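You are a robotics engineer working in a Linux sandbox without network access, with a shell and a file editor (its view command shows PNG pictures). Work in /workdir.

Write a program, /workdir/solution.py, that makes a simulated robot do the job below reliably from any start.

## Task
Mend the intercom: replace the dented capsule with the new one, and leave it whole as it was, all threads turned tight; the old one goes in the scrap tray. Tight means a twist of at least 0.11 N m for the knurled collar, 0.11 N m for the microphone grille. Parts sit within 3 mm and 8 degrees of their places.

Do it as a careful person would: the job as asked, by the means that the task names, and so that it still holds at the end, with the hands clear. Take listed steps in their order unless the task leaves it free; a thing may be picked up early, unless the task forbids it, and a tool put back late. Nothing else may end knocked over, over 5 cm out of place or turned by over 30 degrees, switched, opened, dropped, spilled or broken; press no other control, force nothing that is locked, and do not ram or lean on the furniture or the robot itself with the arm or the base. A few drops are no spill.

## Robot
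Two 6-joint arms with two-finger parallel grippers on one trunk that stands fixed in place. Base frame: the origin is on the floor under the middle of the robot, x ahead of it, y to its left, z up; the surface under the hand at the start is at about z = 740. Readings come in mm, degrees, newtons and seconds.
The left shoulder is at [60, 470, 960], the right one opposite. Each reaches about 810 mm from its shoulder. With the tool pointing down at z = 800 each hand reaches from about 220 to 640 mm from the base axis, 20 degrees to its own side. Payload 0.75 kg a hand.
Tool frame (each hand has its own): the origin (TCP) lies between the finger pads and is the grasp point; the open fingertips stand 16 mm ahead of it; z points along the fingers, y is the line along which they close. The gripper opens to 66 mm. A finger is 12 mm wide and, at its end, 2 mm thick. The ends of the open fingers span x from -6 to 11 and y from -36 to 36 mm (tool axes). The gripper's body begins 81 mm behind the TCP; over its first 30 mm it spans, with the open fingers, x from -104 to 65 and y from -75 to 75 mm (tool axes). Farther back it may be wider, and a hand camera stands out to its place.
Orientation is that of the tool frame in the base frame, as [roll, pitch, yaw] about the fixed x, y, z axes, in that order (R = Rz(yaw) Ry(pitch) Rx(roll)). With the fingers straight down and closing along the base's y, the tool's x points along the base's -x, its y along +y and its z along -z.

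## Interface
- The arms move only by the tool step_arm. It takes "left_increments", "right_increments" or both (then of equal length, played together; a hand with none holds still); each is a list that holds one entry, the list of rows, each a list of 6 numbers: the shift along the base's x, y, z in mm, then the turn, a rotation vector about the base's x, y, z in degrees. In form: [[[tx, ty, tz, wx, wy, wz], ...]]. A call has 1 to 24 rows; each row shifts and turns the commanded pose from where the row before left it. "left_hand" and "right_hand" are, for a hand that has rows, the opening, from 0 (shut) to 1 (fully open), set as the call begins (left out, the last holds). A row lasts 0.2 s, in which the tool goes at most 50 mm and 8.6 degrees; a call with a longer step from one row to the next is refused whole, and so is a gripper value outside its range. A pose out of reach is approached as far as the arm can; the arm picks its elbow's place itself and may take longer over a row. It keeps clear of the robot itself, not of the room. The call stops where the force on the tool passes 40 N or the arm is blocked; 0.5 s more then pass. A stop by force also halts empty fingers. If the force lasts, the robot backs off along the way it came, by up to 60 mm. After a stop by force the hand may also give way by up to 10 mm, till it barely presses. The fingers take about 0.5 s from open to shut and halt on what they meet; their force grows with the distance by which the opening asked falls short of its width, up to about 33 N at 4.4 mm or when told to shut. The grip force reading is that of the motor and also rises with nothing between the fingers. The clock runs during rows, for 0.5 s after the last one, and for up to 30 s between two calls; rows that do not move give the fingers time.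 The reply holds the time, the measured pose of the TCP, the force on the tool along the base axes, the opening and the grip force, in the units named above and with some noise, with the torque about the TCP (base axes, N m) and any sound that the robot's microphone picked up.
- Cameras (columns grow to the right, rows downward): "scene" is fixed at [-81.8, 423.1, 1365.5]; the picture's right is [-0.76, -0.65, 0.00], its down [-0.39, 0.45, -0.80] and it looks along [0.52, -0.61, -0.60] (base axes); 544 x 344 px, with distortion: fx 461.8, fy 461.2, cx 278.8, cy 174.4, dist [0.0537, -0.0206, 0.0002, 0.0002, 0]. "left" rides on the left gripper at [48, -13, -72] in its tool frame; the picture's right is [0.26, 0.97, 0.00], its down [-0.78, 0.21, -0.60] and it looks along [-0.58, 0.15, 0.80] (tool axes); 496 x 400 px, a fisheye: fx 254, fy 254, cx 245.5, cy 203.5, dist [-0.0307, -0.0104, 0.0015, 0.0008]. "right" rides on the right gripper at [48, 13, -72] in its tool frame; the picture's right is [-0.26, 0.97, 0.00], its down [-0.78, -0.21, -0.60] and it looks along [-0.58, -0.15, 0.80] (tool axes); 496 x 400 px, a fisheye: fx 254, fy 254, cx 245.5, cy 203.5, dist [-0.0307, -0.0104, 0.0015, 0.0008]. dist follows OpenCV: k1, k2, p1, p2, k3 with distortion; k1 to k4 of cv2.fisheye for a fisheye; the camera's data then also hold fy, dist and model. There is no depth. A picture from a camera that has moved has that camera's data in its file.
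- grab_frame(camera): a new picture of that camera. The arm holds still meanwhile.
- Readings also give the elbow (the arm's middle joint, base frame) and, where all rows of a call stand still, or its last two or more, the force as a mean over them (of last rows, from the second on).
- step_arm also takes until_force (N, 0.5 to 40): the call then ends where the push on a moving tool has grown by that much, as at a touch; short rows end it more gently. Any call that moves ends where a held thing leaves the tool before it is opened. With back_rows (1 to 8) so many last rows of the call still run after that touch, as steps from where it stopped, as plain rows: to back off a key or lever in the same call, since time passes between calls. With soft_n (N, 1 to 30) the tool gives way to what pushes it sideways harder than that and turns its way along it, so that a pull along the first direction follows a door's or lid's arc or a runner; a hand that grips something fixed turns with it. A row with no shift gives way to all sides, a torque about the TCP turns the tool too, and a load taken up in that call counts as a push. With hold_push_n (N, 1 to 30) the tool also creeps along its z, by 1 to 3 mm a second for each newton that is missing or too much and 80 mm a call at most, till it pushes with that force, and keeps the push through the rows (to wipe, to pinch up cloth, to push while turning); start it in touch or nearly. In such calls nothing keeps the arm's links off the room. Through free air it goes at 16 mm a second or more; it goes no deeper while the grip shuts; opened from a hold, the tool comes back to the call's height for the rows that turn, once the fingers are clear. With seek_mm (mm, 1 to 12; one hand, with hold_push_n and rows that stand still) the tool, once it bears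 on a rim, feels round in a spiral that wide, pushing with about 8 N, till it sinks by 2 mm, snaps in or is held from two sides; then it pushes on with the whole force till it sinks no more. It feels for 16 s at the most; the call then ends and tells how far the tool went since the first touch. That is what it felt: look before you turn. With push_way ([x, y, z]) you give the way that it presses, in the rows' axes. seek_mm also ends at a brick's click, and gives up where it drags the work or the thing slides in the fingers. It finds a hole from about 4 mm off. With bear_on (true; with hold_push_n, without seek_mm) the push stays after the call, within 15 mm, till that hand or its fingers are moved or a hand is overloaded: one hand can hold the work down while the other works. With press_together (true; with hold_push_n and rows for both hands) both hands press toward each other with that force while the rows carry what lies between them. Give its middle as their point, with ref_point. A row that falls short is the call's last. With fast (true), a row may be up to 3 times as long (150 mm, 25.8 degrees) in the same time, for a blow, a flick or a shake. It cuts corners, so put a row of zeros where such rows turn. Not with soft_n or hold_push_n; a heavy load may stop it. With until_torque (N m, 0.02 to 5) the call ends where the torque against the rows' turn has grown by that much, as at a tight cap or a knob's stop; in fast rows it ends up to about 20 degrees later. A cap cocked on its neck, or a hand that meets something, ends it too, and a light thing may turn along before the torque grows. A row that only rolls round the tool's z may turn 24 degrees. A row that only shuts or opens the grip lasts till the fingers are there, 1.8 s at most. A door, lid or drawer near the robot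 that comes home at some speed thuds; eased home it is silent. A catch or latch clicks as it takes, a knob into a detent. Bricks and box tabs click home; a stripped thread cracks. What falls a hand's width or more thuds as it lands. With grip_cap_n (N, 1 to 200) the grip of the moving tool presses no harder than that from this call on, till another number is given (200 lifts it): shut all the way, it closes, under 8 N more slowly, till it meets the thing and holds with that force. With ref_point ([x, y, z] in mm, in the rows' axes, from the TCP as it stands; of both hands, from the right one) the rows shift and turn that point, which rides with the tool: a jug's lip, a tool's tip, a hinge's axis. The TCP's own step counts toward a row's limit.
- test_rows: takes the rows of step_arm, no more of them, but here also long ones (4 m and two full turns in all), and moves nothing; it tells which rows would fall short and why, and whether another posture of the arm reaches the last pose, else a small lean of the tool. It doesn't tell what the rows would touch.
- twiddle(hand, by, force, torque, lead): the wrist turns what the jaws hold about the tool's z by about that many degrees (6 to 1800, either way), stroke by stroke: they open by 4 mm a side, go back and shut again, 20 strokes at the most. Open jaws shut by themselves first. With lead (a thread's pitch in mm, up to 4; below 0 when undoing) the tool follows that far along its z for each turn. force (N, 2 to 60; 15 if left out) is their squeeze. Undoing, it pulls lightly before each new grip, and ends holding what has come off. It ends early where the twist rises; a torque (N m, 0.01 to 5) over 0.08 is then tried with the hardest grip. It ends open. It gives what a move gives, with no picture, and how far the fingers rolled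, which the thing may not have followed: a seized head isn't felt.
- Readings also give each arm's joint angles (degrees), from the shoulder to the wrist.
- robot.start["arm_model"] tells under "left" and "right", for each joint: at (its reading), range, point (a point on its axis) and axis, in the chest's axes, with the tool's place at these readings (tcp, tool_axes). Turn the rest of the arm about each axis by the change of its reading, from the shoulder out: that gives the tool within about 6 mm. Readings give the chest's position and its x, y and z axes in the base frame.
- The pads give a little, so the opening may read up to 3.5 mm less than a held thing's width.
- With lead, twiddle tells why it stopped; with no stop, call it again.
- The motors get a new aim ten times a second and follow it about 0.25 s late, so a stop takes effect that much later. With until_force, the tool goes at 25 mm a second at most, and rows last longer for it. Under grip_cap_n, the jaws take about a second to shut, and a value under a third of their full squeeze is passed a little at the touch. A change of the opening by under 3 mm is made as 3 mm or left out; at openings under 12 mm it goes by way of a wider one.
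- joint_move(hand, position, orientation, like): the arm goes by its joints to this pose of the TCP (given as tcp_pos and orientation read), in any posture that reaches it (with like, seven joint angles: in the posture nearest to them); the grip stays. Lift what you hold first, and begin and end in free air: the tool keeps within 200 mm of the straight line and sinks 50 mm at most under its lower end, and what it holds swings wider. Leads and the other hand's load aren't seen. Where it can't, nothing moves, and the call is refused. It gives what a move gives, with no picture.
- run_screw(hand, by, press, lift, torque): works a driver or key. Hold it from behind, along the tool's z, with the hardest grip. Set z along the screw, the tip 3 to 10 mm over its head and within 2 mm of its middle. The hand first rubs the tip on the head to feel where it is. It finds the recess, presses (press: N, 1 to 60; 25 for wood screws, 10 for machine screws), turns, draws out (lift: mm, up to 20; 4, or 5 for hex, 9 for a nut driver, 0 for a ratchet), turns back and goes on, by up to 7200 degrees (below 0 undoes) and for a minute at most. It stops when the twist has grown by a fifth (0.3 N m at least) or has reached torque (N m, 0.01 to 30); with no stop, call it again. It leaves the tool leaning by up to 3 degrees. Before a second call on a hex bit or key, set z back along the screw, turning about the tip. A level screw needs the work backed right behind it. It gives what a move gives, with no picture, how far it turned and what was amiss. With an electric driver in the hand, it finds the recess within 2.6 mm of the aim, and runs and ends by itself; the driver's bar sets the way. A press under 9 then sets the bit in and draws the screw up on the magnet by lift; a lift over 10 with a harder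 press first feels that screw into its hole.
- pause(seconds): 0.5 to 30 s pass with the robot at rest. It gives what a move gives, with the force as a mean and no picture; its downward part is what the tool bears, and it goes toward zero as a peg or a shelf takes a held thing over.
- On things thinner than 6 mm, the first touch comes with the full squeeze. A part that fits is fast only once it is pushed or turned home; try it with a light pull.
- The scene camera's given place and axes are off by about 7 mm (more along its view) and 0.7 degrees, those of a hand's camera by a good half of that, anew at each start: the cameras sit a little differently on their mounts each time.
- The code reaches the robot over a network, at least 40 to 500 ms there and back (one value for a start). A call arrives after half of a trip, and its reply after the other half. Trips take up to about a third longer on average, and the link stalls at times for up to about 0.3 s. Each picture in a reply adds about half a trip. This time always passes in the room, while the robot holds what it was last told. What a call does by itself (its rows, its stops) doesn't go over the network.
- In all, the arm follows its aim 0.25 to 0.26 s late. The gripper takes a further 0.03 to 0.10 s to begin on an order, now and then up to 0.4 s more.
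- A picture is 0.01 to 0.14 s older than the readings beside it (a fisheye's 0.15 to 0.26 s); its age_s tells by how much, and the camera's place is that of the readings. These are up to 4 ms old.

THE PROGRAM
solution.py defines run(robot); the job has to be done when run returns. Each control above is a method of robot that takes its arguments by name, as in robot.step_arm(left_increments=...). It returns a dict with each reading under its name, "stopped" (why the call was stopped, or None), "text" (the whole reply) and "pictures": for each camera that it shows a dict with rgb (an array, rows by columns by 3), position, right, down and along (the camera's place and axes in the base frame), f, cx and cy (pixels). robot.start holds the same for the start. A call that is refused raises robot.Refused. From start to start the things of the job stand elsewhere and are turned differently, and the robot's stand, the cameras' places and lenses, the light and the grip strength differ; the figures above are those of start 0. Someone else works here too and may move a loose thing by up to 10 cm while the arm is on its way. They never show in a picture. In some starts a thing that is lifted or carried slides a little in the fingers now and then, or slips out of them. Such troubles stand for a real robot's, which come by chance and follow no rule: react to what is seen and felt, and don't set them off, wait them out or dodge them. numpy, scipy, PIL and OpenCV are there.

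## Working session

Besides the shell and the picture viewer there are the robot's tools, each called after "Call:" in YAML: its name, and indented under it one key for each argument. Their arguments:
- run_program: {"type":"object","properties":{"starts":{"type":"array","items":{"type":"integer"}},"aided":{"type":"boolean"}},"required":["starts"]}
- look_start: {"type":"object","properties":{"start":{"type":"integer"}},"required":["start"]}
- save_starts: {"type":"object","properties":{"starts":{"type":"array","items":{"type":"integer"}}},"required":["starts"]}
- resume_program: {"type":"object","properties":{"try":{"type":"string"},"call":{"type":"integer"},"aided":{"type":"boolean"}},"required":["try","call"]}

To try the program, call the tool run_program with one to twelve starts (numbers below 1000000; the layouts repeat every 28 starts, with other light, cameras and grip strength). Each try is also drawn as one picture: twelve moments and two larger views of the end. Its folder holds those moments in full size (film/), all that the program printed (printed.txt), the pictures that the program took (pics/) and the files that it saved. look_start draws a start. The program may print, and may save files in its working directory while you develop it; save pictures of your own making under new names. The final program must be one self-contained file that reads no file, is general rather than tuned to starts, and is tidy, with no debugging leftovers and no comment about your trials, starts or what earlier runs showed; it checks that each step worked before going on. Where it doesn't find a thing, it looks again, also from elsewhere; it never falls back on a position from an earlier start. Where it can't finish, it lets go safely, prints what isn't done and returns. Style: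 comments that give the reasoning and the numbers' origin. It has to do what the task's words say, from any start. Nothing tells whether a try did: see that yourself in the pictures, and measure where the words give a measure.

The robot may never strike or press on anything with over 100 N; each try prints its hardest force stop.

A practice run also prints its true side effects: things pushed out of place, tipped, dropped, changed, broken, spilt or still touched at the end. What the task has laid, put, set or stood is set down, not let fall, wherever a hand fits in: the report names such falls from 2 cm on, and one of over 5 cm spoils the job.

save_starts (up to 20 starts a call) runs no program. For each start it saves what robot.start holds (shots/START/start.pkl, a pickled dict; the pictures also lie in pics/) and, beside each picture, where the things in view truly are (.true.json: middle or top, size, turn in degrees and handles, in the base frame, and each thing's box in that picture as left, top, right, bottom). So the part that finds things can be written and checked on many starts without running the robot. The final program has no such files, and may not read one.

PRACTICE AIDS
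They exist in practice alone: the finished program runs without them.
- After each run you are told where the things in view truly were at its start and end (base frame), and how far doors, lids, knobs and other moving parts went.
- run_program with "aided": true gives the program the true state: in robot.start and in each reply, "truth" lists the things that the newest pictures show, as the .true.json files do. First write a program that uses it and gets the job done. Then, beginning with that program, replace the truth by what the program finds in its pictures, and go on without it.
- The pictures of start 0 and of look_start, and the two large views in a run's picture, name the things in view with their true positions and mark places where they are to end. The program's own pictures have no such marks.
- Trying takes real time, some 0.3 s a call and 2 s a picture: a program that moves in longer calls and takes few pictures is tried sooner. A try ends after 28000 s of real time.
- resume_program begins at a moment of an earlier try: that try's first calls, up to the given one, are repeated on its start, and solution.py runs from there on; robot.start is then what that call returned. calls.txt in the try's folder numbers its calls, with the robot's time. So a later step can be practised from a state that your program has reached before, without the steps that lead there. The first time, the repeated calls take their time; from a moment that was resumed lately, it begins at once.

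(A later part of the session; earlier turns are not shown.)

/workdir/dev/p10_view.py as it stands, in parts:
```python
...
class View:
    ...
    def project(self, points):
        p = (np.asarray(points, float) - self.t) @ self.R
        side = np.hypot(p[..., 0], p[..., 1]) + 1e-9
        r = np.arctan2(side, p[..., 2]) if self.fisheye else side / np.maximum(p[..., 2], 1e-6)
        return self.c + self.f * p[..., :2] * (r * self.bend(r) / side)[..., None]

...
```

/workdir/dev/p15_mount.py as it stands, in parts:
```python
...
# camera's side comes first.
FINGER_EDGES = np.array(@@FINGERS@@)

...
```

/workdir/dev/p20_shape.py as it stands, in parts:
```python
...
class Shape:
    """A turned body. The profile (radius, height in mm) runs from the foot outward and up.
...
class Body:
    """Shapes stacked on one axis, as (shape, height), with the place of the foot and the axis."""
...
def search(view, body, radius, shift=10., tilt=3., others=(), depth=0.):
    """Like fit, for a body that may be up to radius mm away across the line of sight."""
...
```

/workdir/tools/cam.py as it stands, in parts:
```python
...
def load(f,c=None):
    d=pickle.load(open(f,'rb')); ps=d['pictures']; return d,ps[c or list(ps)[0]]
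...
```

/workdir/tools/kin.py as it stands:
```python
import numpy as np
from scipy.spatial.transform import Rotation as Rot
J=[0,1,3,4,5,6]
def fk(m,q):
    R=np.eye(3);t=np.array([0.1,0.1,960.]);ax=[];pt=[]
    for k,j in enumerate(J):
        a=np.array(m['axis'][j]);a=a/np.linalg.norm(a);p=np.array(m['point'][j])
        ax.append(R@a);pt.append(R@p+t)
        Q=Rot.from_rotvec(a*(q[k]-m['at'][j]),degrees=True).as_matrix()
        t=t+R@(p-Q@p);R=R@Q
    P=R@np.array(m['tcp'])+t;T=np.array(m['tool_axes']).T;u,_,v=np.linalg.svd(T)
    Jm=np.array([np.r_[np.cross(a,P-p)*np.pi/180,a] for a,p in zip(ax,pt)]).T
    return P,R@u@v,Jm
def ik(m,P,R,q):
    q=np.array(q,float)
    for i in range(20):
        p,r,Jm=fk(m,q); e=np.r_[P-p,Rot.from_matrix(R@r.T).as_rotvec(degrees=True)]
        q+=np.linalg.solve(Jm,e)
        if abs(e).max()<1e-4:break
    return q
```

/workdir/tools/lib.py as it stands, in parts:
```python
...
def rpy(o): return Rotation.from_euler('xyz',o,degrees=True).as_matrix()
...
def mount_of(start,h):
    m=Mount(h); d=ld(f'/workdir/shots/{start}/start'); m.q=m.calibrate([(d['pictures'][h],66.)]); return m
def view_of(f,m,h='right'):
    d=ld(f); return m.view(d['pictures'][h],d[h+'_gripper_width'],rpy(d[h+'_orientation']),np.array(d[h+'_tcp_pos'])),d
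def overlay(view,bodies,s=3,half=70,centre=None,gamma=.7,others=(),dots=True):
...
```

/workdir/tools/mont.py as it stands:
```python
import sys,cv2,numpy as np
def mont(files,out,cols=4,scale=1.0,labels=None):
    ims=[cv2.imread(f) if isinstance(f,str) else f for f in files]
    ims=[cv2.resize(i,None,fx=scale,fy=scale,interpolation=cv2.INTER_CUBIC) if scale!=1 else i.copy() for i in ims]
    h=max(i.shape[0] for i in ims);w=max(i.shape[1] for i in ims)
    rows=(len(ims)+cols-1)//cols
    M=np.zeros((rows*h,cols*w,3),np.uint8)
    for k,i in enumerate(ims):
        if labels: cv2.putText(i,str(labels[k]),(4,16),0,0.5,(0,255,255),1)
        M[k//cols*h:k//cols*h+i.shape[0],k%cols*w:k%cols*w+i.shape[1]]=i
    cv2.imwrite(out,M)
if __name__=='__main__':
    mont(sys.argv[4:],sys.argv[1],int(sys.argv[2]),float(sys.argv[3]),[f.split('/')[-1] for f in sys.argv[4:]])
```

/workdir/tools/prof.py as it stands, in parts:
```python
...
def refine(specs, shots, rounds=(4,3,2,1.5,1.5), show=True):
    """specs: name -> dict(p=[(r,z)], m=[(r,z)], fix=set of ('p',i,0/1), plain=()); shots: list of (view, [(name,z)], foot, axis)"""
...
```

View /workdir/start0/pics/000_right.png

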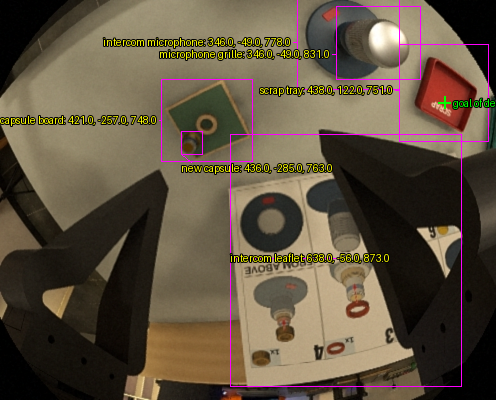

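View /workdir/start0/pics/000_scene.png

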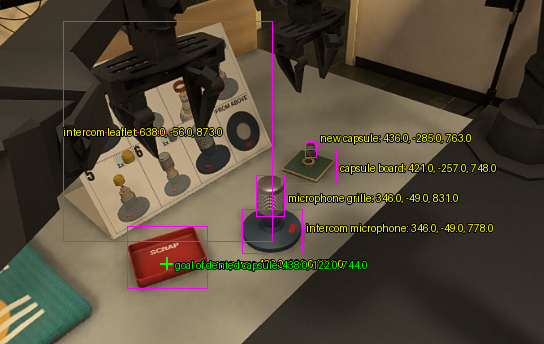

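```bash
cd /workdir && cat tools/fing3.py && python3 -c "
import pickle,numpy as np
np.set_printoptions(precision=2,suppress=True)
print(pickle.load(open('tools/fing.pkl','rb'))[0])" && ls runs/007_start0 runs/007_start0/pics | head -80; cat shots/0/pics/*right.true.json | head -120
```

```text
import sys,pickle,glob; sys.path.insert(0,'tools')
exec(open('dev/p00_head.py').read()+open('dev/p10_view.py').read())
from mont import mont
np.set_printoptions(precision=2,suppress=True,linewidth=150)
RR=Rotation.from_matrix([[-0.2559,-0.7758,-0.5768],[0.9667,-0.2052,-0.1528],[0.0002,-0.5967,0.8025]]).as_matrix()
MOUNT={'right':(RR,np.array([48.3,12.9,-72.])),'left':(np.diag([1,-1,1])@RR@np.diag([-1,1,1]),np.array([48.3,-12.9,-72.]))}
# lines: [near(+1)/far(-1)] x 3 x 2 ends ; y from the pad plane outward
P1=np.array([9.9,0,16.3]);P2=np.array([.7,-.2,16]);P3=np.array([-26.8,7.9,-50]);P4=np.array([14.2,33.9,-27.8])
lerp=lambda a,b,s:a+(b-a)*s
L=np.array([[lerp(P1,P4,.04),lerp(P1,P4,.7)],[lerp(P1,P2,.25),lerp(P1,P2,.8)],[lerp(P2,P3,.04),lerp(P2,P3,.85)]])
L=np.array([L,L]); NS=(25,6,40)
def pts(L,h,w):
    out=[];ids=[];tan=[]
    for f,side in enumerate((1,-1)):
        s=side*(1 if h=='right' else -1)
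        for k in range(3):
            a,b=L[f,k]*[1,s,1]+[0,s*w/2,0]
            out.append(lerp(a,b,np.linspace(0,1,NS[k])[:,None])); ids+=[f*3+k]*NS[k]; tan+=[unit(b-a)*s*(-1 if k==0 else 1)]*NS[k]
    return np.concatenate(out),np.array(ids),np.array(tan)
data=[]
for s in range(40):
    d=pickle.load(open(f'shots/{s}/start.pkl','rb'))
    for h in('left','right'): data.append(((s,h),66.,d['pictures'][h]))
for s in(0,3,4):
    for h in('left','right'):
        for o in(100,75,50):
            d=pickle.load(open(f'runs/009_start{s}/f_{h}_{o}.pkl','rb')); data.append(((s,h),d[h+'_gripper_width'],d['pictures'][h]))
keys=sorted({k for k,_,_ in data}); X={k:np.zeros(6) for k in keys}
views=[View(p,*MOUNT[k[1]]) for k,w,p in data]
def place(v,k,x): v.R=turn(x[:3])@MOUNT[k[1]][0]; v.t=MOUNT[k[1]][1]+x[3:]
def norms(v,P,T):
    uv=v.project(P); d=unit(v.project(P+T*.1)-uv); return uv,d[:,::-1]*[1,-1]
# coarse init
for (k,w,p),v in list(zip(data,views))[:80]:
    P,ids,T=pts(L,k[1],w); uv,n=norms(v,P,T); g=np.log(v.smooth.mean(2)+10)
    G=np.array([[0,0,0,a,b,c] for a in np.arange(-8,8.1,1) for b in np.arange(-8,8.1,1) for c in np.arange(-8,8.1,2)])
    U=v.project(P[None,::2]-G[:,None,3:]); n=n[::2]
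    sc=np.clip(v.sample(U+2.5*n,g)-v.sample(U-2.5*n,g),-.5,.5).mean(1)
    X[k]=G[sc.argmax()].copy() if sc.max()>-sc.min() else G[sc.argmin()].copy()
print('sign',sc.max(),sc.min())
SG=1 if sc.max()>-sc.min() else -1
for it,reach in enumerate((6,4,3,2,2)):
    obs=[]
    for (k,w,p),v in zip(data,views):
        place(v,k,X[k]); P,ids,T=pts(L,k[1],w); uv,n=norms(v,P,T); o,c=v.edges(uv,n,reach,SG); ok=(c>.25)&v.shows(uv)
        rc=v.rays(uv+o[:,None]*n)@v.R; obs.append((rc[ok],ids[ok]))
    def res1(L,k,w,x,ob):
        R=turn(x[:3])@MOUNT[k[1]][0]; t=MOUNT[k[1]][1]+x[3:]; s=np.array([1,-1])*(1 if k[1]=='right' else -1)
        E=L.copy(); E[...,1]=(E[...,1]+w/2)*s[:,None,None]; E=E.reshape(6,2,3)-t
        N=unit(np.cross(E[:,0],E[:,1])); return 254*((ob[0]@R.T)*N[ob[1]]).sum(1)
    for gn in range(4):
        n=36+6*len(keys); H=np.zeros((n,n)); g=np.zeros(n); allr=[]
        for (k,w,p),ob in zip(data,obs):
            r=res1(L,k,w,X[k],ob); allr.append(r); Jm=np.zeros((len(r),42))
            for j in range(36):
                L2=L.copy(); L2.flat[j]+=1e-3; Jm[:,j]=(res1(L2,k,w,X[k],ob)-r)/1e-3
            for j in range(6):
                x=X[k].copy(); x[j]+=1e-3; Jm[:,36+j]=(res1(L,k,w,x,ob)-r)/1e-3
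            W=1/(1+(r/(reach*.15))**2)/.5**2/8; ix=np.r_[np.arange(36),36+6*keys.index(k)+np.arange(6)]
            H[np.ix_(ix,ix)]+=Jm.T@(Jm*W[:,None]); g[ix]+=Jm.T@(W*r)
        pw=np.r_[np.full(36,.05),np.tile([1/.3**2]*3+[1/2.5**2]*3,len(keys))]; px=np.r_[np.zeros(36),np.concatenate([X[k] for k in keys])]
        dx=-np.linalg.solve(H+np.diag(pw),g+pw*px); L=L+dx[:36].reshape(L.shape)
        for i,k in enumerate(keys): X[k]=X[k]+dx[36+6*i:42+6*i]
    r=np.concatenate(allr); print(reach,len(r),np.median(abs(r)),np.percentile(abs(r),90))
print(L.reshape(6,6)); XA=np.array([X[k] for k in keys]); print(XA.mean(0),XA.std(0),abs(XA).max(0))
for k in keys:
    if k[0] in(0,3,4): print(k,X[k])
pickle.dump((L,X),open('tools/fing.pkl','wb'))
[[[[  9.01   2.42  15.11]
   [ 15.92  17.38 -19.51]]

  [[  7.6    0.34  15.93]
   [  2.54   0.24  15.64]]

  [[ -1.62   0.44  13.91]
   [-21.53   5.88 -40.67]]]


 [[[  8.99   1.92  14.75]
   [ 16.06  16.45 -19.69]]

  [[  7.62  -0.39  15.9 ]
   [  2.56  -0.5   15.67]]

  [[ -1.66  -0.26  13.83]
   [-21.75   5.52 -40.62]]]]
runs/007_start0:
a0.pkl
a0.png
a1.pkl
a1.png
a2.pkl
a2.png
a3.pkl
a3.png
a4.pkl
a4.png
a5.pkl
a5.png
a6.pkl
a6.png
a7.pkl
a7.png
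a8.pkl
a8.png
calls.txt
film
film.png
pics
printed.txt
solution.py

runs/007_start0/pics:
035_right.json
035_right.png
038_scene.json
038_scene.png
039_right.json
039_right.png
046_scene.json
046_scene.png
048_scene.json
048_scene.png
053_right.json
053_right.png
054_right.json
054_right.png
058_right.json
058_right.png
061_right.json
061_right.png
067_right.json
067_right.png
070_right.json
070_right.png
071_right.json
071_right.png
073_right.json
073_right.png
074_right.json
074_right.png
079_right.json
079_right.png
081_right.json
081_right.png
087_right.json
087_right.png
088_right.json
088_right.png
092_right.json
092_right.png
{"time_s": 0.0, "things": [{"name": "intercom microphone", "centre": [346.0, -49.0, 778.0], "size": [112.0, 112.0, 76.0], "yaw": -62.0, "tilt": 0, "foot_top_z": [740.0, 816.0], "box": [297, -9, 399, 89]}, {"name": "new capsule", "centre": [436.0, -285.0, 763.0], "size": [26.0, 26.0, 31.0], "yaw": -135.0, "tilt": 0, "foot_top_z": [748.0, 779.0], "box": [181, 131, 202, 154]}, {"name": "microphone grille", "centre": [346.0, -49.0, 831.0], "size": [48.0, 48.0, 57.0], "yaw": -62.0, "tilt": 0, "foot_top_z": [802.0, 859.0], "box": [336, 6, 420, 79]}, {"name": "scrap tray", "top": [438.0, 122.0, 744.0], "size": [110.0, 80.0], "yaw": -115.0}, {"name": "capsule board", "centre": [421.0, -257.0, 748.0], "size": [90.0, 90.0, 16.0], "yaw": -81.0, "tilt": 0, "foot_top_z": [740.0, 756.0], "box": [161, 79, 252, 161]}, {"name": "scrap tray", "centre": [438.0, 122.0, 751.0], "size": [120.0, 90.0, 22.0], "yaw": -115.0, "tilt": 0, "foot_top_z": [740.0, 762.0], "box": [399, 44, 488, 141]}, {"name": "intercom leaflet", "centre": [638.0, -56.0, 873.0], "size": [420.0, 193.0, 265.0], "yaw": -92.0, "tilt": 0, "foot_top_z": [740.0, 1005.0], "box": [230, 134, 461, 386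]}]}
```

```bash
cd /workdir && rm -f pics/m1.png && python3 tools/mont.py pics/m1.png 3 1 runs/007_start0/a{0,1,2,3,4,5,6,7,8}.png && cat runs/007_start0/solution.py | tail -40
```

```text
        pickle.dump({**s.last,**r},open(f'{tag}.pkl','wb'))
        return p
    def truth(s,c='scene'):
        r=s.call('grab_frame',camera=c)
        for t in r.get('truth',[]):
            if 'centre' in t and t['name'] not in('intercom leaflet','scrap tray','t-shirt','capsule board'): print('    ',t['name'],t['centre'],t.get('size'),'yaw',t.get('yaw'),'tilt',t.get('tilt'),t.get('foot_top_z'))
    def extra(s,r):
        print('   >>',' | '.join(l for l in r['text'].split('\n') if not l.startswith(('left_','right_','chest','time'))))
    def roll(s,h,deg,dz=0,step=20,**k):
        p,R=s.pose(h); n=int(np.ceil(abs(deg)/step))
        row=[0,0,dz/n]+[float(x) for x in R[:,2]*deg/n]
        return s.call('step_arm',**{h+'_increments':[[row]*n]},**k)
    def grip(s,h,o,**k):
        return s.call('step_arm',**{h+'_increments':[[[0]*6]],h+'_hand':o},**k)
    def j6(s,h): return s.last[h+'_joint angles'][6]
def run(robot):
    b=Rb(robot)
    h='right'
    b.rel(h,[0,0,70],step=5); b.show(h,'lift'); b.truth()
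    b.snap(h,'a0')
    p,R=b.pose(h)
    b.roll(h,150)
    b.goto(h,[300,-200,900],DOWN,it=2)
    b.goto(h,[300,-200,785],DOWN,it=2); b.truth(); b.show(h)
    b.rel(h,[0,0,-20],step=2,until_force=4); b.show(h,'down'); b.truth()
    b.grip(h,1); b.rel(h,[0,0,130])
    b.goto(h,[349,-66,890],DOWN,it=2); b.snap(h,'a1'); b.truth(h)
    b.goto(h,[349,-66,865],DOWN,it=2); b.snap(h,'a2'); 
    b.goto(h,[330,-66,860],rv([0,-35,0])@DOWN,it=2); b.snap(h,'a3'); 
    b.goto(h,[349,-66,875],DOWN,it=2)
    b.goto(h,[349,-66,848],DOWN,it=2); b.snap(h,'a4')
    b.grip(h,0,grip_cap_n=5); b.show(h,'shut'); b.snap(h,'a5');b.truth(h)
    b.rel(h,[0,0,40],step=5); b.show(h,'lift'); b.snap(h,'a6'); b.truth(h)
    b.goto(h,[240,-120,890],DOWN,it=1)
    b.goto(h,[240,-120,770],DOWN,it=2); b.truth(h)
    b.rel(h,[0,0,-12],step=2,until_force=4); b.show(h,'down'); b.truth(h)
    b.grip(h,1,grip_cap_n=200); b.rel(h,[0,0,130])
    b.goto(h,[349,-66,865],DOWN,it=2); b.snap(h,'a7'); b.truth(h)
    b.goto(h,[330,-66,845],rv([0,-35,0])@DOWN,it=2); b.snap(h,'a8'); 
    b.goto(h,[349,-66,865],DOWN,it=2)
```

View /workdir/pics/m1.png

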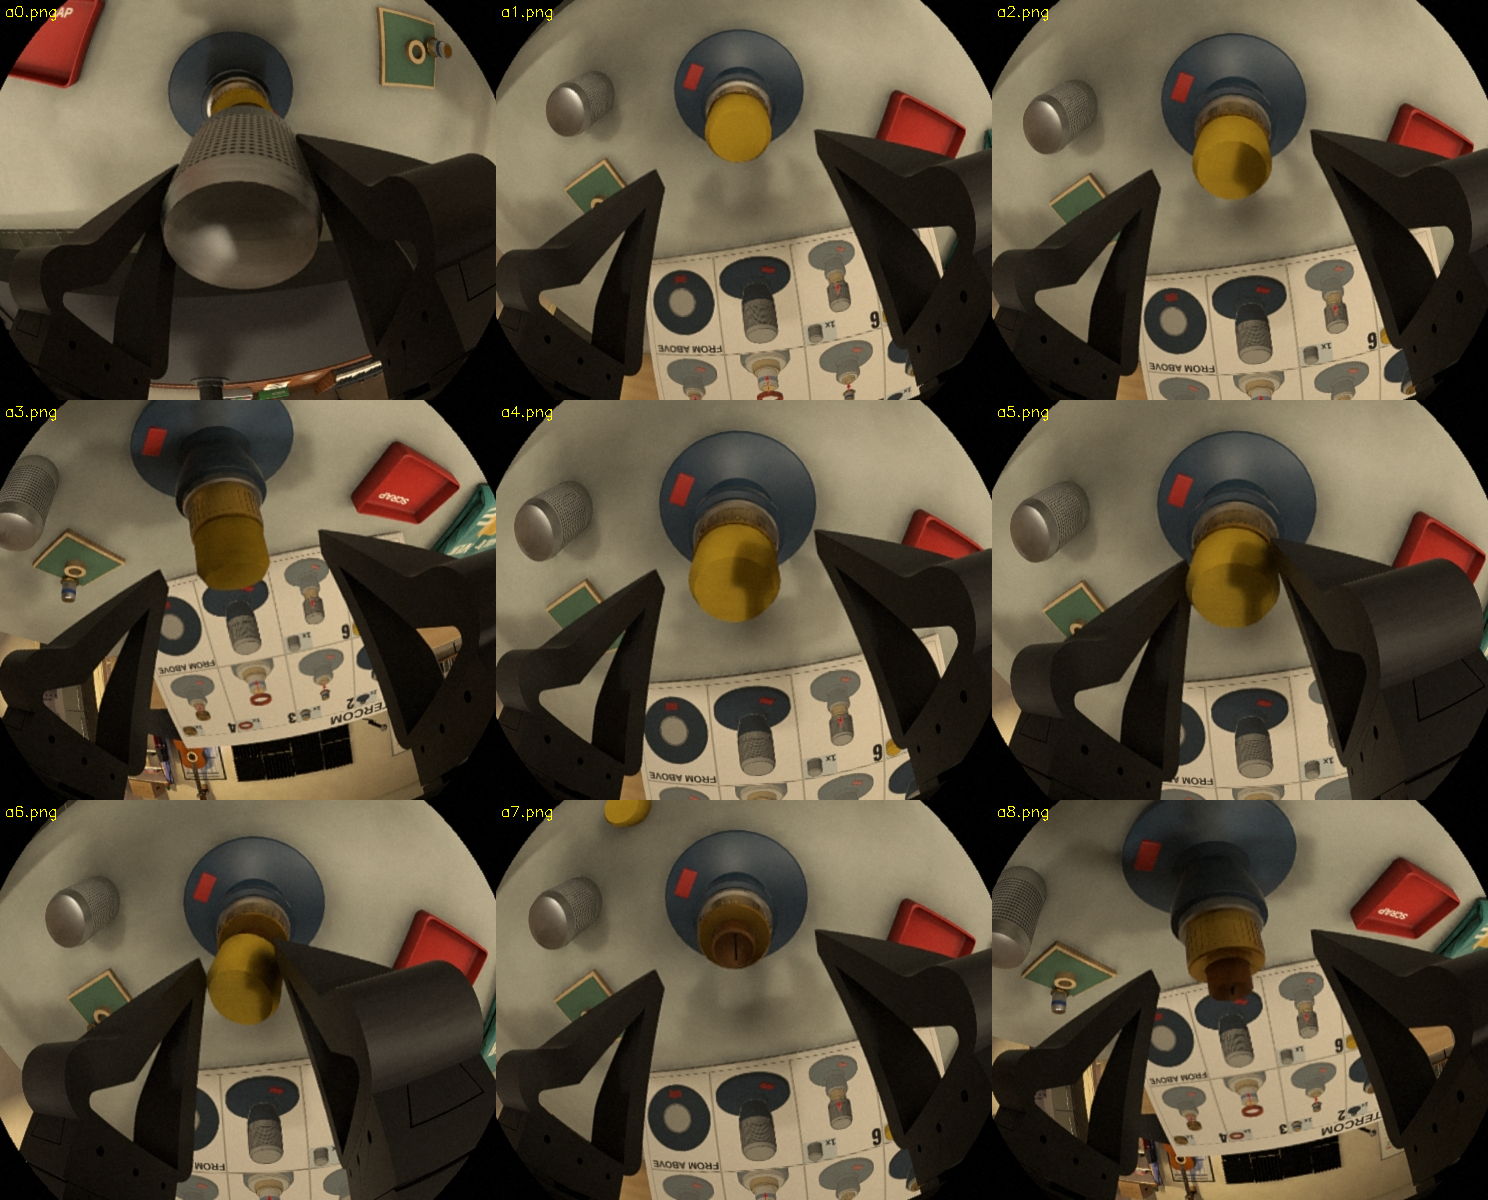

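```bash
cd /workdir && rm -f pics/m1.png && cat > tools/t4.py <<'E'
from lib import *
m=mount_of(2,'right')
ims=[]
for f in ('o04','o05'):
    v,d=view_of('runs/011_start2/'+f,m)
    c=v.project(np.array([323,-152,795.]))
    ims.append(overlay(v,[],4,100,centre=c,gamma=.55))
mont(ims,'pics/m1.png',2)
E
python3 tools/t4.py
```

```text
(no output)
```

View /workdir/pics/m1.png

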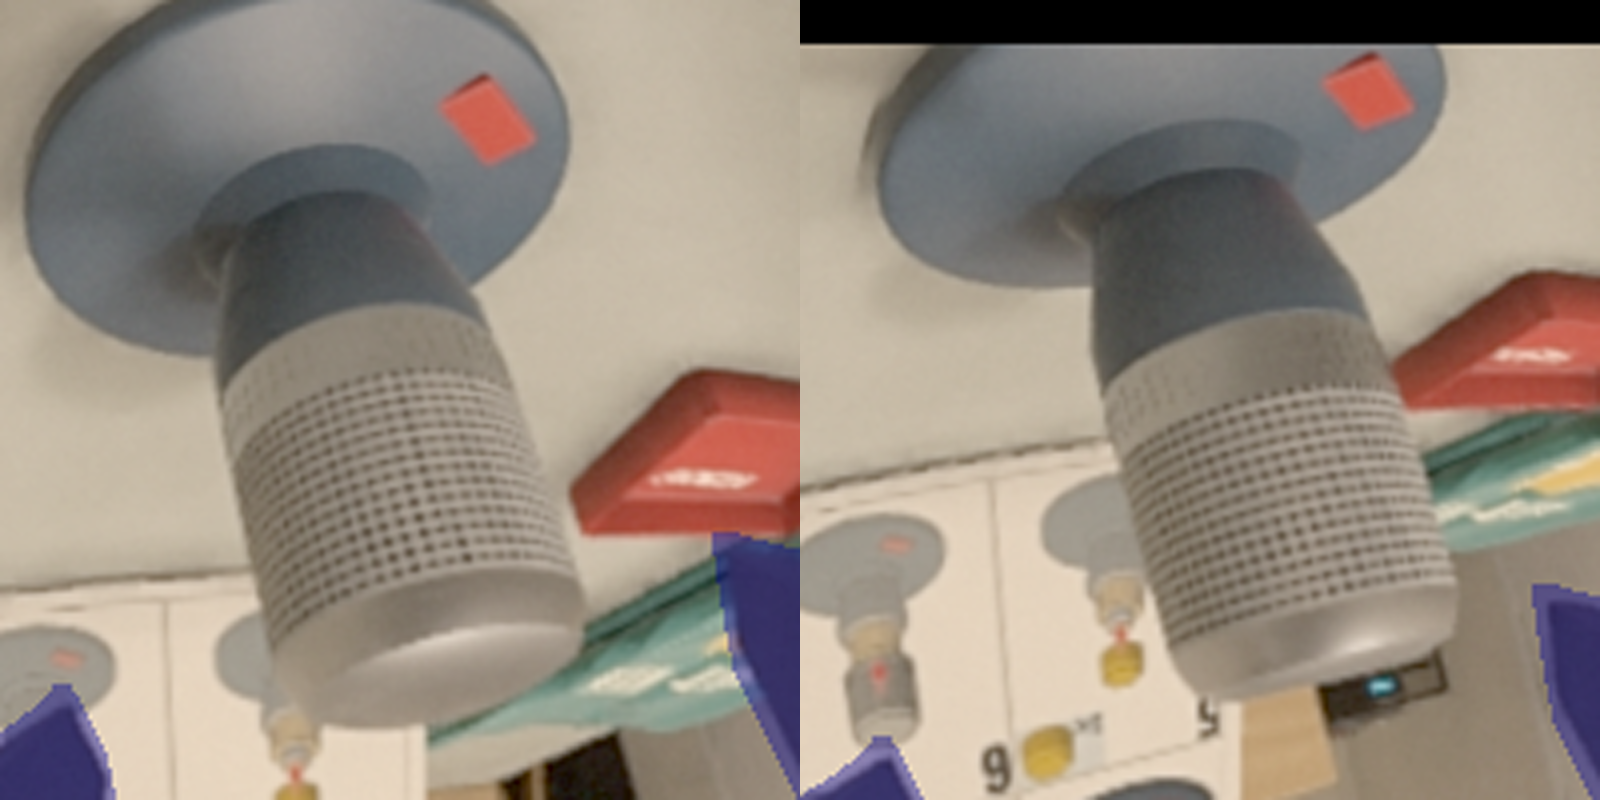

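```bash
cd /workdir && rm -f pics/m1.png && cat > tools/t3.py <<'E'
from prof import *
specs={'base':dict(p=[(0,0),(56,0),(56,7),(24,15),(18,21),(24,52),(24,62),(0,62)],m=[(24,15),(56,7),(24,62)],fix={('p',2,0),('m',1,0),('m',2,1),('p',0,1),('p',7,1),('p',6,1),('p',6,0)},plain={12,11}),
'gr':dict(p=[(0,0),(24,0),(24,46),(21.5,55),(0,57)],m=[(21.5,55)],fix={('p',1,1),('p',0,1),('p',4,1)},plain={2})}
S={n:Shape(s['p'],s['m'],s.get('plain',())) for n,s in specs.items()}
shots=[];tags=[]
for s,c,ax in((2,(323,-152),(0,0)),(4,(388,-210),(0,.06))):
    m=mount_of(s,'right')
    for f in [f'o{k:02d}' for k in range(32)]:
        v,d=view_of(f'runs/011_start{s}/'+f,m)
        b=search(v,Body([(S['base'],0),(S['gr'],62)],[c[0],c[1]-80*ax[1],742],[*ax,1]),18,depth=10)
        b=fit(v,b,reaches=(5,4,3,2))
        if b.support<.5: print('bad',s,f,b.support); continue
        shots.append((v,[('base',0),('gr',62)],b.foot,b.axis)); tags.append((s,f))
S,B=refine(specs,shots,(3,3,3,2,2,2,1.5,1.5,1.5))
for t,b in list(zip(tags,B))[::3]: print(t,b.at(100),b.axis[:2]*57.3)
mont([overlay(shots[i][0],B[i],3,90) for i in (1,4,13)],'pics/m1.png',3)
E
python3 tools/t3.py
```

```text
bad 2 o21 0.4908722109533469
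base [(0.0, 0.0), (55.6, 0.9), (56.0, 9.1), (24.7, 15.7), (18.8, 21.7), (24.6, 54.3), (24.0, 62.0), (0.0, 62.0)] [(23.9, 19.6), (56.0, 9.1), (24.9, 62.0)]
gr [(0.0, 0.0), (25.2, 0.0), (25.1, 47.3), (22.5, 54.5), (0.0, 57.0)] [(22.3, 54.7)]
{'base-3': (855, 0.09, 0.36), 'base-2': (7146, 0.1, 0.41), 'base-1': (1989, 0.15, 0.23), 'base2': (1589, 0.11, 0.44), 'base3': (142, 0.11, 0.4), 'base4': (5357, 0.07, 0.41), 'base7': (8, 0.79, 0.2), 'base9': (776, 0.66, 0.17), 'base10': (546, 0.47, 0.29), 'gr-1': (5589, 0.2, 0.27), 'gr3': (1774, 0.17, 0.3), 'gr4': (1540, 0.27, 0.26), 'gr5': (396, 0.28, 0.28), 'gr6': (1998, 0.12, 0.31), 'gr7': (80, 0.8, 0.2)}
support [0.9  0.93 0.92 0.83 0.83 0.75 0.81 0.89 0.88 0.89 0.75 0.92 0.9  0.83 0.87 0.79 0.94 0.91 0.9  0.81 0.77 0.79 0.89 0.87 0.88 0.93 0.84 0.81 0.6  0.8  0.89
 0.91 0.92 0.9  0.85 0.83 0.79 0.81 0.89 0.9  0.92 0.91 0.92 0.9  0.82 0.87 0.87 0.93 0.91 0.88 0.84 0.8  0.76 0.82 0.91 0.93 0.93 0.89 0.86 0.83 0.59 0.75
 0.89]
(2, 'o00') [ 327.37 -163.52  840.48] [-0.08  2.72]
(2, 'o03') [ 321.97 -156.91  834.26] [-0.99  2.61]
(2, 'o06') [ 314.81 -151.62  830.07] [-2.15  3.38]
(2, 'o09') [ 327.5  -160.5   839.79] [-0.1   2.79]
(2, 'o12') [ 324.95 -155.46  833.28] [-2.21  3.53]
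(2, 'o15') [ 327.66 -161.51  837.21] [-0.32  3.32]
(2, 'o18') [ 328.03 -159.14  839.86] [-1.02  2.95]
(2, 'o22') [ 333.65 -150.02  847.88] [-3.59  2.43]
(2, 'o25') [ 327.22 -161.24  840.1 ] [-0.01  2.64]
(2, 'o28') [ 312.53 -148.03  840.01] [-0.9  -1.02]
(2, 'o31') [ 322.62 -162.51  835.97] [-0.31  2.62]
(4, 'o02') [ 388.24 -213.24  835.89] [0.38 3.75]
(4, 'o05') [ 378.16 -195.51  827.4 ] [1.14 1.16]
(4, 'o08') [ 392.12 -218.04  839.11] [-0.11  3.8 ]
(4, 'o11') [ 387.33 -207.57  833.38] [0.41 2.8 ]
(4, 'o14') [ 384.58 -204.08  829.62] [0.39 2.31]
(4, 'o17') [ 389.74 -215.94  839.56] [0.35 4.14]
(4, 'o20') [ 398.46 -203.41  848.41] [-3.5   2.01]
(4, 'o23') [ 393.73 -218.44  839.08] [-0.8   4.02]
(4, 'o26') [ 386.14 -213.49  834.91] [0.83 3.71]
(4, 'o29') [ 378.33 -188.8   844.54] [ 0.89 -0.25]
```

View /workdir/pics/m1.png

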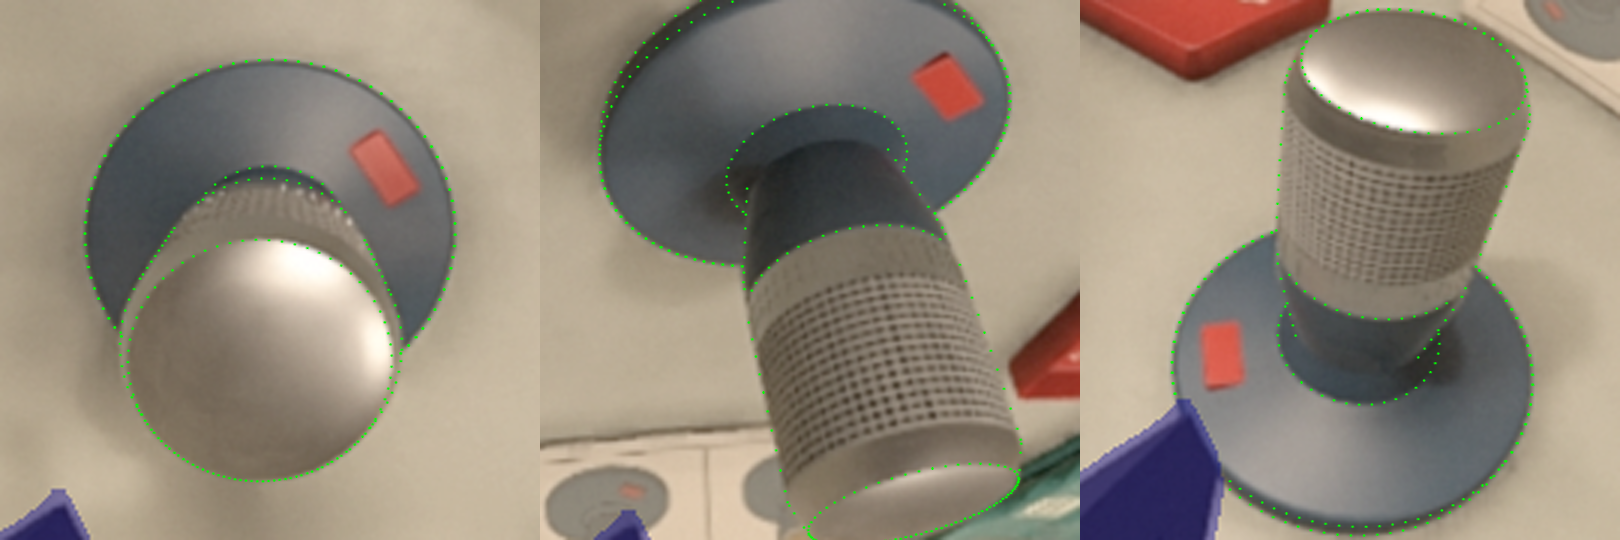

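```bash
cd /workdir && cat > tools/t5.py <<'E'
from lib import *
BASE=Shape([(0,0),(55.7,0.6),(56,9.1),(24.7,15.7),(18.8,21.7),(24.6,54.3),(24.6,62),(0,62)],[(23.9,19.6),(56,9.1),(24.9,62)],plain={12,11,7,8,9,10})
GR=Shape([(0,0),(25.1,0),(25.1,47.3),(22.5,54.5),(0,57)],[(22.3,54.7)],plain={2,7})
for s,c,ax in((2,(326,-160),(0,.047)),(4,(391,-217),(0,.066))):
    m=mount_of(s,'right'); A=[];B=[]
    for k in range(12):
        v,d=view_of(f'runs/011_start{s}/r{k}',m)
        b=search(v,Body([(BASE,0),(GR,62)],[c[0],c[1]-100*ax[1],740],[*ax,1]),10,depth=10)
        b=fit(v,b,reaches=(3,2,1.5,1.5))
        R=rpy(d['right_orientation']); t=np.array(d['right_tcp_pos'])
        print(k,d['right_joint angles'][6],b.at(100),b.axis[:2]*57.3,round(b.support,2),t, R.T@(b.at(100)-t))
        A.append(np.c_[np.eye(2),R[:2,:2]]); B.append(np.c_[b.at(100)[:2],b.axis[:2]*57.3])
    A=np.concatenate(A);B=np.concatenate(B); x=np.linalg.lstsq(A,B,rcond=None)[0]
    print('world',x[:2].T,'tool-frame bias (pos at 55 ahead; axis deg)',x[2:].T,'res',(A@x-B).std(0))
E
python3 tools/t5.py
```

```text
0 159.3 [ 327.74 -159.15  840.38] [-0.12  2.79] 0.9 [ 319.2 -154.6  893.1] [-0.39  9.83 52.69]
1 115.4 [ 327.14 -158.82  840.33] [-0.22  2.69] 0.93 [ 319.7 -154.7  893.3] [-6.17  5.87 52.97]
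2 70.4 [ 326.39 -159.04  840.27] [-0.15  2.62] 0.91 [ 320.  -154.6  893.3] [-7.61 -0.84 53.05]
3 24.9 [ 326.3  -159.63  840.29] [-0.08  2.48] 0.89 [ 320.4 -153.5  893. ] [-3.3  -7.71 52.72]
4 -20.2 [ 326.53 -160.21  840.26] [0.09 2.55] 0.9 [ 320.2 -153.8  892.7] [ 3.15 -8.36 52.45]
5 -65.2 [ 326.94 -160.3   840.32] [0.04 2.62] 0.87 [ 319.5 -154.2  892.8] [ 8.36 -4.97 52.46]
6 -110.5 [ 327.24 -160.31  840.46] [0.06 2.75] 0.8 [ 319.7 -153.8  893.5] [ 9.72  2.76 53.02]
7 -154.8 [ 327.58 -159.74  840.41] [-0.02  2.73] 0.9 [ 319.9 -154.1  893.5] [ 5.46  8.01 53.06]
8 -175.0 [ 327.73 -159.6   840.46] [-0.01  2.76] 0.9 [ 319.2 -155.1  893.5] [ 4.03  8.97 53.01]
9 -86.2 [ 327.39 -160.49  840.6 ] [0.04 2.7 ] 0.85 [ 318.5 -153.7  893.6] [11.13 -2.34 52.96]
10 3.7 [ 326.13 -159.97  840.19] [-0.07  2.46] 0.93 [ 319.9 -153.   893.2] [ 0.05 -9.5  52.98]
11 94.2 [ 326.65 -159.07  840.34] [-0.2   2.74] 0.92 [ 320.8 -153.7  893. ] [-7.75  0.9  52.68]
world [[ 326.98 -159.69]
 [  -0.05    2.66]] tool-frame bias (pos at 55 ahead; axis deg) [[ 0.66  0.38]
 [ 0.09 -0.1 ]] res [0.11 0.04]
0 159.3 [ 391.72 -214.25  839.  ] [-0.03  3.73] 0.93 [ 386.2 -209.8  894.2] [ 0.13  7.31 55.17]
1 115.6 [ 390.82 -213.97  838.86] [0.24 3.8 ] 0.9 [ 387.2 -209.3  894.2] [-4.7   3.23 55.36]
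2 70.5 [ 389.96 -214.16  839.03] [0.31 3.93] 0.92 [ 387.5 -208.5  894.3] [-5.17 -2.74 55.31]
3 24.8 [ 389.56 -215.02  839.01] [0.22 4.12] 0.89 [ 387.1 -207.5  894.1] [-1.17 -7.7  55.11]
4 -20.0 [ 389.74 -215.71  838.9 ] [0.17 4.19] 0.91 [ 387.1 -207.7  893.9] [ 4.89 -6.72 55.01]
5 -65.1 [ 390.21 -216.36  839.13] [-0.09  4.25] 0.92 [ 386.6 -209.   893.9] [ 7.72 -2.63 54.78]
6 -110.1 [ 391.18 -215.91  838.99] [-0.15  4.01] 0.86 [ 386.5 -209.2  893.9] [ 7.97  2.41 54.89]
7 -154.9 [ 391.62 -215.14  839.05] [-0.09  3.82] 0.88 [ 386.6 -209.5  894. ] [ 4.64  6.26 54.92]
8 -175.0 [ 391.75 -214.55  838.95] [-0.04  3.77] 0.9 [ 386.  -208.6  893.8] [ 2.6   7.86 54.85]
9 -86.2 [ 391.08 -215.75  839.17] [-0.15  4.12] 0.89 [ 385.  -207.9  894.1] [ 9.92 -1.92 54.9 ]
10 3.7 [ 389.76 -215.14  838.97] [0.21 4.09] 0.9 [ 386.5 -206.   893.1] [ 1.91 -9.64 54.11]
11 94.0 [ 390.39 -213.83  838.99] [0.23 3.87] 0.92 [ 386.7 -208.1  892.2] [-6.54  0.51 53.24]
world [[ 390.65 -214.98]
 [   0.07    3.98]] tool-frame bias (pos at 55 ahead; axis deg) [[ 1.03  0.39]
 [-0.22  0.08]] res [0.15 0.04]
```

```bash
cd /workdir && python3 - <<'E'
import pickle,numpy as np
L,X=pickle.load(open('tools/fing.pkl','rb'))
L[...,0]-=0.85; L[0,...,1]-=0.38; L[1,...,1]+=0.38
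s='[\n'+',\n'.join('    ['+',\n     '.join(str(np.round(e,2).tolist()) for e in f)+']' for f in L)+']'
t=open('dev/p15_mount.py').read().replace('@@FINGERS@@',s); open('dev/p15_mount.py','w').write(t)
print(s)
E
python3 tools/t5.py | grep -A2 world; cat dev/e7.py; ls runs/010_start3; cat tools/an3.py; python3 -c "
import pickle
d=pickle.load(open('shots/0/start.pkl','rb')); print(d['arm_model']['right']); print(d['text']); p=d['pictures']['right']; print({k:v for k,v in p.items() if k!='rgb'})"
```

```text
[
    [[[8.16, 2.04, 15.11], [15.07, 17.0, -19.51]],
     [[6.75, -0.04, 15.93], [1.69, -0.14, 15.64]],
     [[-2.47, 0.06, 13.91], [-22.38, 5.5, -40.67]]],
    [[[8.14, 2.3, 14.75], [15.21, 16.83, -19.69]],
     [[6.77, -0.01, 15.9], [1.71, -0.12, 15.67]],
     [[-2.51, 0.12, 13.83], [-22.6, 5.9, -40.62]]]]
world [[ 326.98 -159.69]
 [  -0.05    2.66]] tool-frame bias (pos at 55 ahead; axis deg) [[-0.2  0. ]
 [ 0.1 -0.1]] res [0.11 0.04]
--
world [[ 390.65 -214.98]
 [   0.07    3.98]] tool-frame bias (pos at 55 ahead; axis deg) [[ 0.17  0.01]
 [-0.21  0.08]] res [0.15 0.04]
def run(robot):
    L=A(robot,'left'); a=A(robot,'right')
    a.to([300,-30,960],DOWN)
    L.to([300,200,1000],rv([0,0,-90])@DOWN)
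    R=rv([-54,0,0])@rv([0,0,-90])@DOWN
    L.to([300,120,980],R)
    L.to([310,50,985],R)
    for o in (1,0):
        a.grip(o); L.snap(f'side{o}')
    a.roll(90); L.snap('front0'); a.grip(.5); L.snap('front5')
    a.roll(-180);  L.snap('back5'); a.grip(0); L.snap('back0'); a.roll(90); a.grip(1)
    L.to([300,250,1000],rv([0,0,-90])@DOWN)
    m=[t for t in robot.start['truth'] if t['name']=='intercom microphone'][0]['centre']
    a.to([m[0],m[1],960]); a.to([m[0],m[1],884]); a.to([m[0],m[1],896]);a.to([m[0],m[1],887]);a.to([m[0],m[1],890]);
    a.roll(160-a.j6())
    for i in range(8):
        a.snap(f'r{i}'); a.roll(-40)
    for i in range(8,12):
        a.snap(f'r{i}'); a.roll(80)
    for i in range(12,16):
        a.snap(f'r{i}'); a.roll(-300 if i%2==0 else 300)
    pickle.dump((a.log,robot.start['arm_model']),open('log.pkl','wb'))
back0.pkl
back5.pkl
calls.txt
film
film.png
front0.pkl
front5.pkl
log.pkl
pics
printed.txt
r0.pkl
r1.pkl
r10.pkl
r11.pkl
r12.pkl
r13.pkl
r14.pkl
r15.pkl
r2.pkl
r3.pkl
r4.pkl
r5.pkl
r6.pkl
r7.pkl
r8.pkl
r9.pkl
side0.pkl
side1.pkl
solution.py
import sys,pickle; sys.path.insert(0,'tools')
from kin import *
np.set_printoptions(precision=2,suppress=True,linewidth=150)
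DOWN=np.diag([-1.,1,-1])
for k,s in enumerate((0,3,4)):
    log,am=pickle.load(open(f'runs/009_start{s}/log.pkl','rb')); m=am['right']
    st=pickle.load(open(f'shots/{s}/start.pkl','rb'))
    R0=Rot.from_euler('xyz',st['right_orientation'],degrees=True).as_matrix()
    Q=[];C=[]
    for l in log:
        q=np.array(l['right_joint angles'])[J]
        Q.append(q);C.append(ik(m,l['cp'],l['cR']@R0.T@DOWN,q))
    Q=np.array(Q);C=np.array(C)
    dq=np.diff(Q,axis=0)[-62:-2]; e=(C-Q)[1:][-62:-2]
    for j in range(6):
        f=lambda m:(m.sum(),round(e[m,j].mean(),2),round(e[m,j].std(),2)) if m.any() else None
        print(j,'pos',f(dq[:,j]>.15),'neg',f(dq[:,j]<-.15),'still',f(abs(dq[:,j])<.05), 'range',e[:,j].min().round(2),e[:,j].max().round(2))
    if k<1:
      for i in list(range(0,40)): print(i,Q[i],C[i]-Q[i])
{'at': [42.08, 13.17, 0.01, 84.65, -0.02, 83.06, 41.82], 'range': [[-175.0, 175.0], [-104.0, 70.0], [0.0, 0.0], [2.0, 178.0], [-175.0, 175.0], [-105.0, 126.0], [-175.0, 175.0]], 'point': [[60.0, -470.0, -48.0], [60.0, -470.0, 0.0], [60.0, -470.0, 0.0], [153.8, -385.3, 278.5], [300.8, -252.5, 251.3], [374.4, -186.2, 237.7], [373.2, -187.3, 133.0]], 'axis': [[0.0, 0.0, 1.0], [-0.6701, 0.7422, 0.0], [0.0, 0.0, 0.0], [-0.6701, 0.7422, 0.0], [0.7353, 0.6639, -0.1361], [-0.6702, 0.7422, -0.0004], [-0.0112, -0.0107, -0.9999]], 'slides': [False, False, False, False, False, False, False], 'tcp': [372.2, -188.3, 38.0], 'tool_axes': [[-0.9999, -0.0037, 0.0104], [-0.0038, 0.9999, -0.0106], [-0.0104, -0.0107, -0.9999]]}
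time: 0.0
left_tcp_pos: [322.8, 143.6, 1060.0]
left_orientation: [179.2, -0.6, 179.8]
left_ft_force: [0.5, 0.1, -0.3]
left_torque: [-0.01, -0.03, 0.0]
left_gripper_width: 66.0
left_finger_force: 0.1
left_joint angles: [51.1, 12.5, 0.0, 73.7, 0.0, 94.8, 50.9]
left_elbow: [137.2, 374.2, 1240.1]
right_tcp_pos: [372.2, -188.4, 997.9]
right_orientation: [-179.4, -0.6, -179.8]
right_ft_force: [0.4, -0.2, 0.0]
right_torque: [-0.02, 0.03, 0.0]
right_gripper_width: 66.0
right_finger_force: 0.0
right_joint angles: [42.1, 13.2, 0.0, 84.6, 0.0, 83.1, 41.8]
right_elbow: [154.1, -384.8, 1239.0]
chest position: [0.1, 0.1, 960.1]
chest axes: [[1.0, -0.0002, 0.0], [0.0002, 1.0, 0.0], [0.0, 0.0, 1.0]]
{'position': array([ 324.6, -174.7, 1070.6]), 'right': array([ 0.2524,  0.9675, -0.0142]), 'down': array([ 0.7823, -0.1953,  0.5914]), 'along': array([ 0.5694, -0.1604, -0.8063]), 'f': 254.0, 'cx': 245.5, 'cy': 203.5, 'fy': 254.0, 'dist': array([-0.0307, -0.0104,  0.0015,  0.0008]), 'model': 'fisheye', 'age_s': 0.191}
```

```bash
cd /workdir && cat > tools/an4.py <<'E'
import sys,pickle; sys.path.insert(0,'tools')
from kin import *
np.set_printoptions(precision=2,suppress=True,linewidth=150)
DOWN=np.diag([-1.,1,-1])
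for s in (0,3,4):
    log,am=pickle.load(open(f'runs/009_start{s}/log.pkl','rb')); m=am['right']
    st=pickle.load(open(f'shots/{s}/start.pkl','rb'))
    R0=Rot.from_euler('xyz',st['right_orientation'],degrees=True).as_matrix()
    Q=[];C=[];T=[]
    for l in log:
        q=np.array(l['right_joint angles'])[J]
        Q.append(q);C.append(ik(m,l['cp'],l['cR']@R0.T@DOWN,q))
        Jm=fk(m,q)[2]; T.append(Jm[:3].T@np.array(l['right_ft_force'])*180/np.pi/1000+Jm[3:].T@np.array(l['right_torque']))
    Q=np.array(Q);C=np.array(C);T=np.array(T); e=C-Q
    for j in range(6):
        sl=slice(-62,-2); A=np.c_[e[sl,j],np.ones(60)]; x=np.linalg.lstsq(A,T[sl,j],rcond=None)[0]
        print(s,j,'K Nm/deg',round(x[0],3),'Nm/rad',round(x[0]*57.3,1),'zero-torque lag',round(-x[1]/x[0],2),'res',round((A@x-T[sl,j]).std(),3),'tau range',T[sl,j].min().round(2),T[sl,j].max().round(2))
    q=np.array(st['right_joint angles'])[J]
    print('start lag',ik(m,st['right_tcp_pos'],DOWN,q)-q)
E
python3 tools/an4.py
```

```text
0 0 K Nm/deg -0.214 Nm/rad -12.3 zero-torque lag -0.01 res 0.254 tau range -0.59 0.59
0 1 K Nm/deg 0.538 Nm/rad 30.8 zero-torque lag -1.23 res 0.565 tau range -1.02 1.52
0 2 K Nm/deg -3.064 Nm/rad -175.5 zero-torque lag 0.34 res 1.146 tau range -3.1 2.69
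0 3 K Nm/deg -0.212 Nm/rad -12.1 zero-torque lag 0.17 res 0.107 tau range -0.24 0.24
0 4 K Nm/deg 2.289 Nm/rad 131.1 zero-torque lag -0.88 res 1.017 tau range -2.15 1.82
0 5 K Nm/deg -0.017 Nm/rad -1.0 zero-torque lag 0.11 res 0.024 tau range -0.06 0.05
start lag [-0.06 -0.64  0.93  0.04 -1.16  0.19]
3 0 K Nm/deg 0.02 Nm/rad 1.1 zero-torque lag -0.03 res 0.22 tau range -0.45 0.43
3 1 K Nm/deg 0.302 Nm/rad 17.3 zero-torque lag -1.35 res 0.511 tau range -0.72 1.47
3 2 K Nm/deg -2.883 Nm/rad -165.2 zero-torque lag -0.05 res 1.079 tau range -2.73 2.55
3 3 K Nm/deg -0.194 Nm/rad -11.1 zero-torque lag 0.11 res 0.094 tau range -0.23 0.22
3 4 K Nm/deg 1.867 Nm/rad 107.0 zero-torque lag -0.68 res 0.887 tau range -1.78 1.57
3 5 K Nm/deg -0.002 Nm/rad -0.1 zero-torque lag -0.18 res 0.028 tau range -0.06 0.08
start lag [-0.1  -0.56  0.71  0.14 -1.01  0.05]
4 0 K Nm/deg -0.2 Nm/rad -11.4 zero-torque lag -0.13 res 0.194 tau range -0.38 0.38
4 1 K Nm/deg 0.121 Nm/rad 7.0 zero-torque lag -2.5 res 0.399 tau range -0.97 1.35
4 2 K Nm/deg -3.045 Nm/rad -174.5 zero-torque lag -0.12 res 0.739 tau range -2.42 2.36
4 3 K Nm/deg -0.149 Nm/rad -8.5 zero-torque lag -0.02 res 0.101 tau range -0.2 0.23
4 4 K Nm/deg 1.485 Nm/rad 85.1 zero-torque lag -0.4 res 0.822 tau range -1.69 1.4
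4 5 K Nm/deg -0.002 Nm/rad -0.1 zero-torque lag 1.2 res 0.03 tau range -0.07 0.08
start lag [-0.08 -0.41  0.46  0.01 -0.59  0.08]
```

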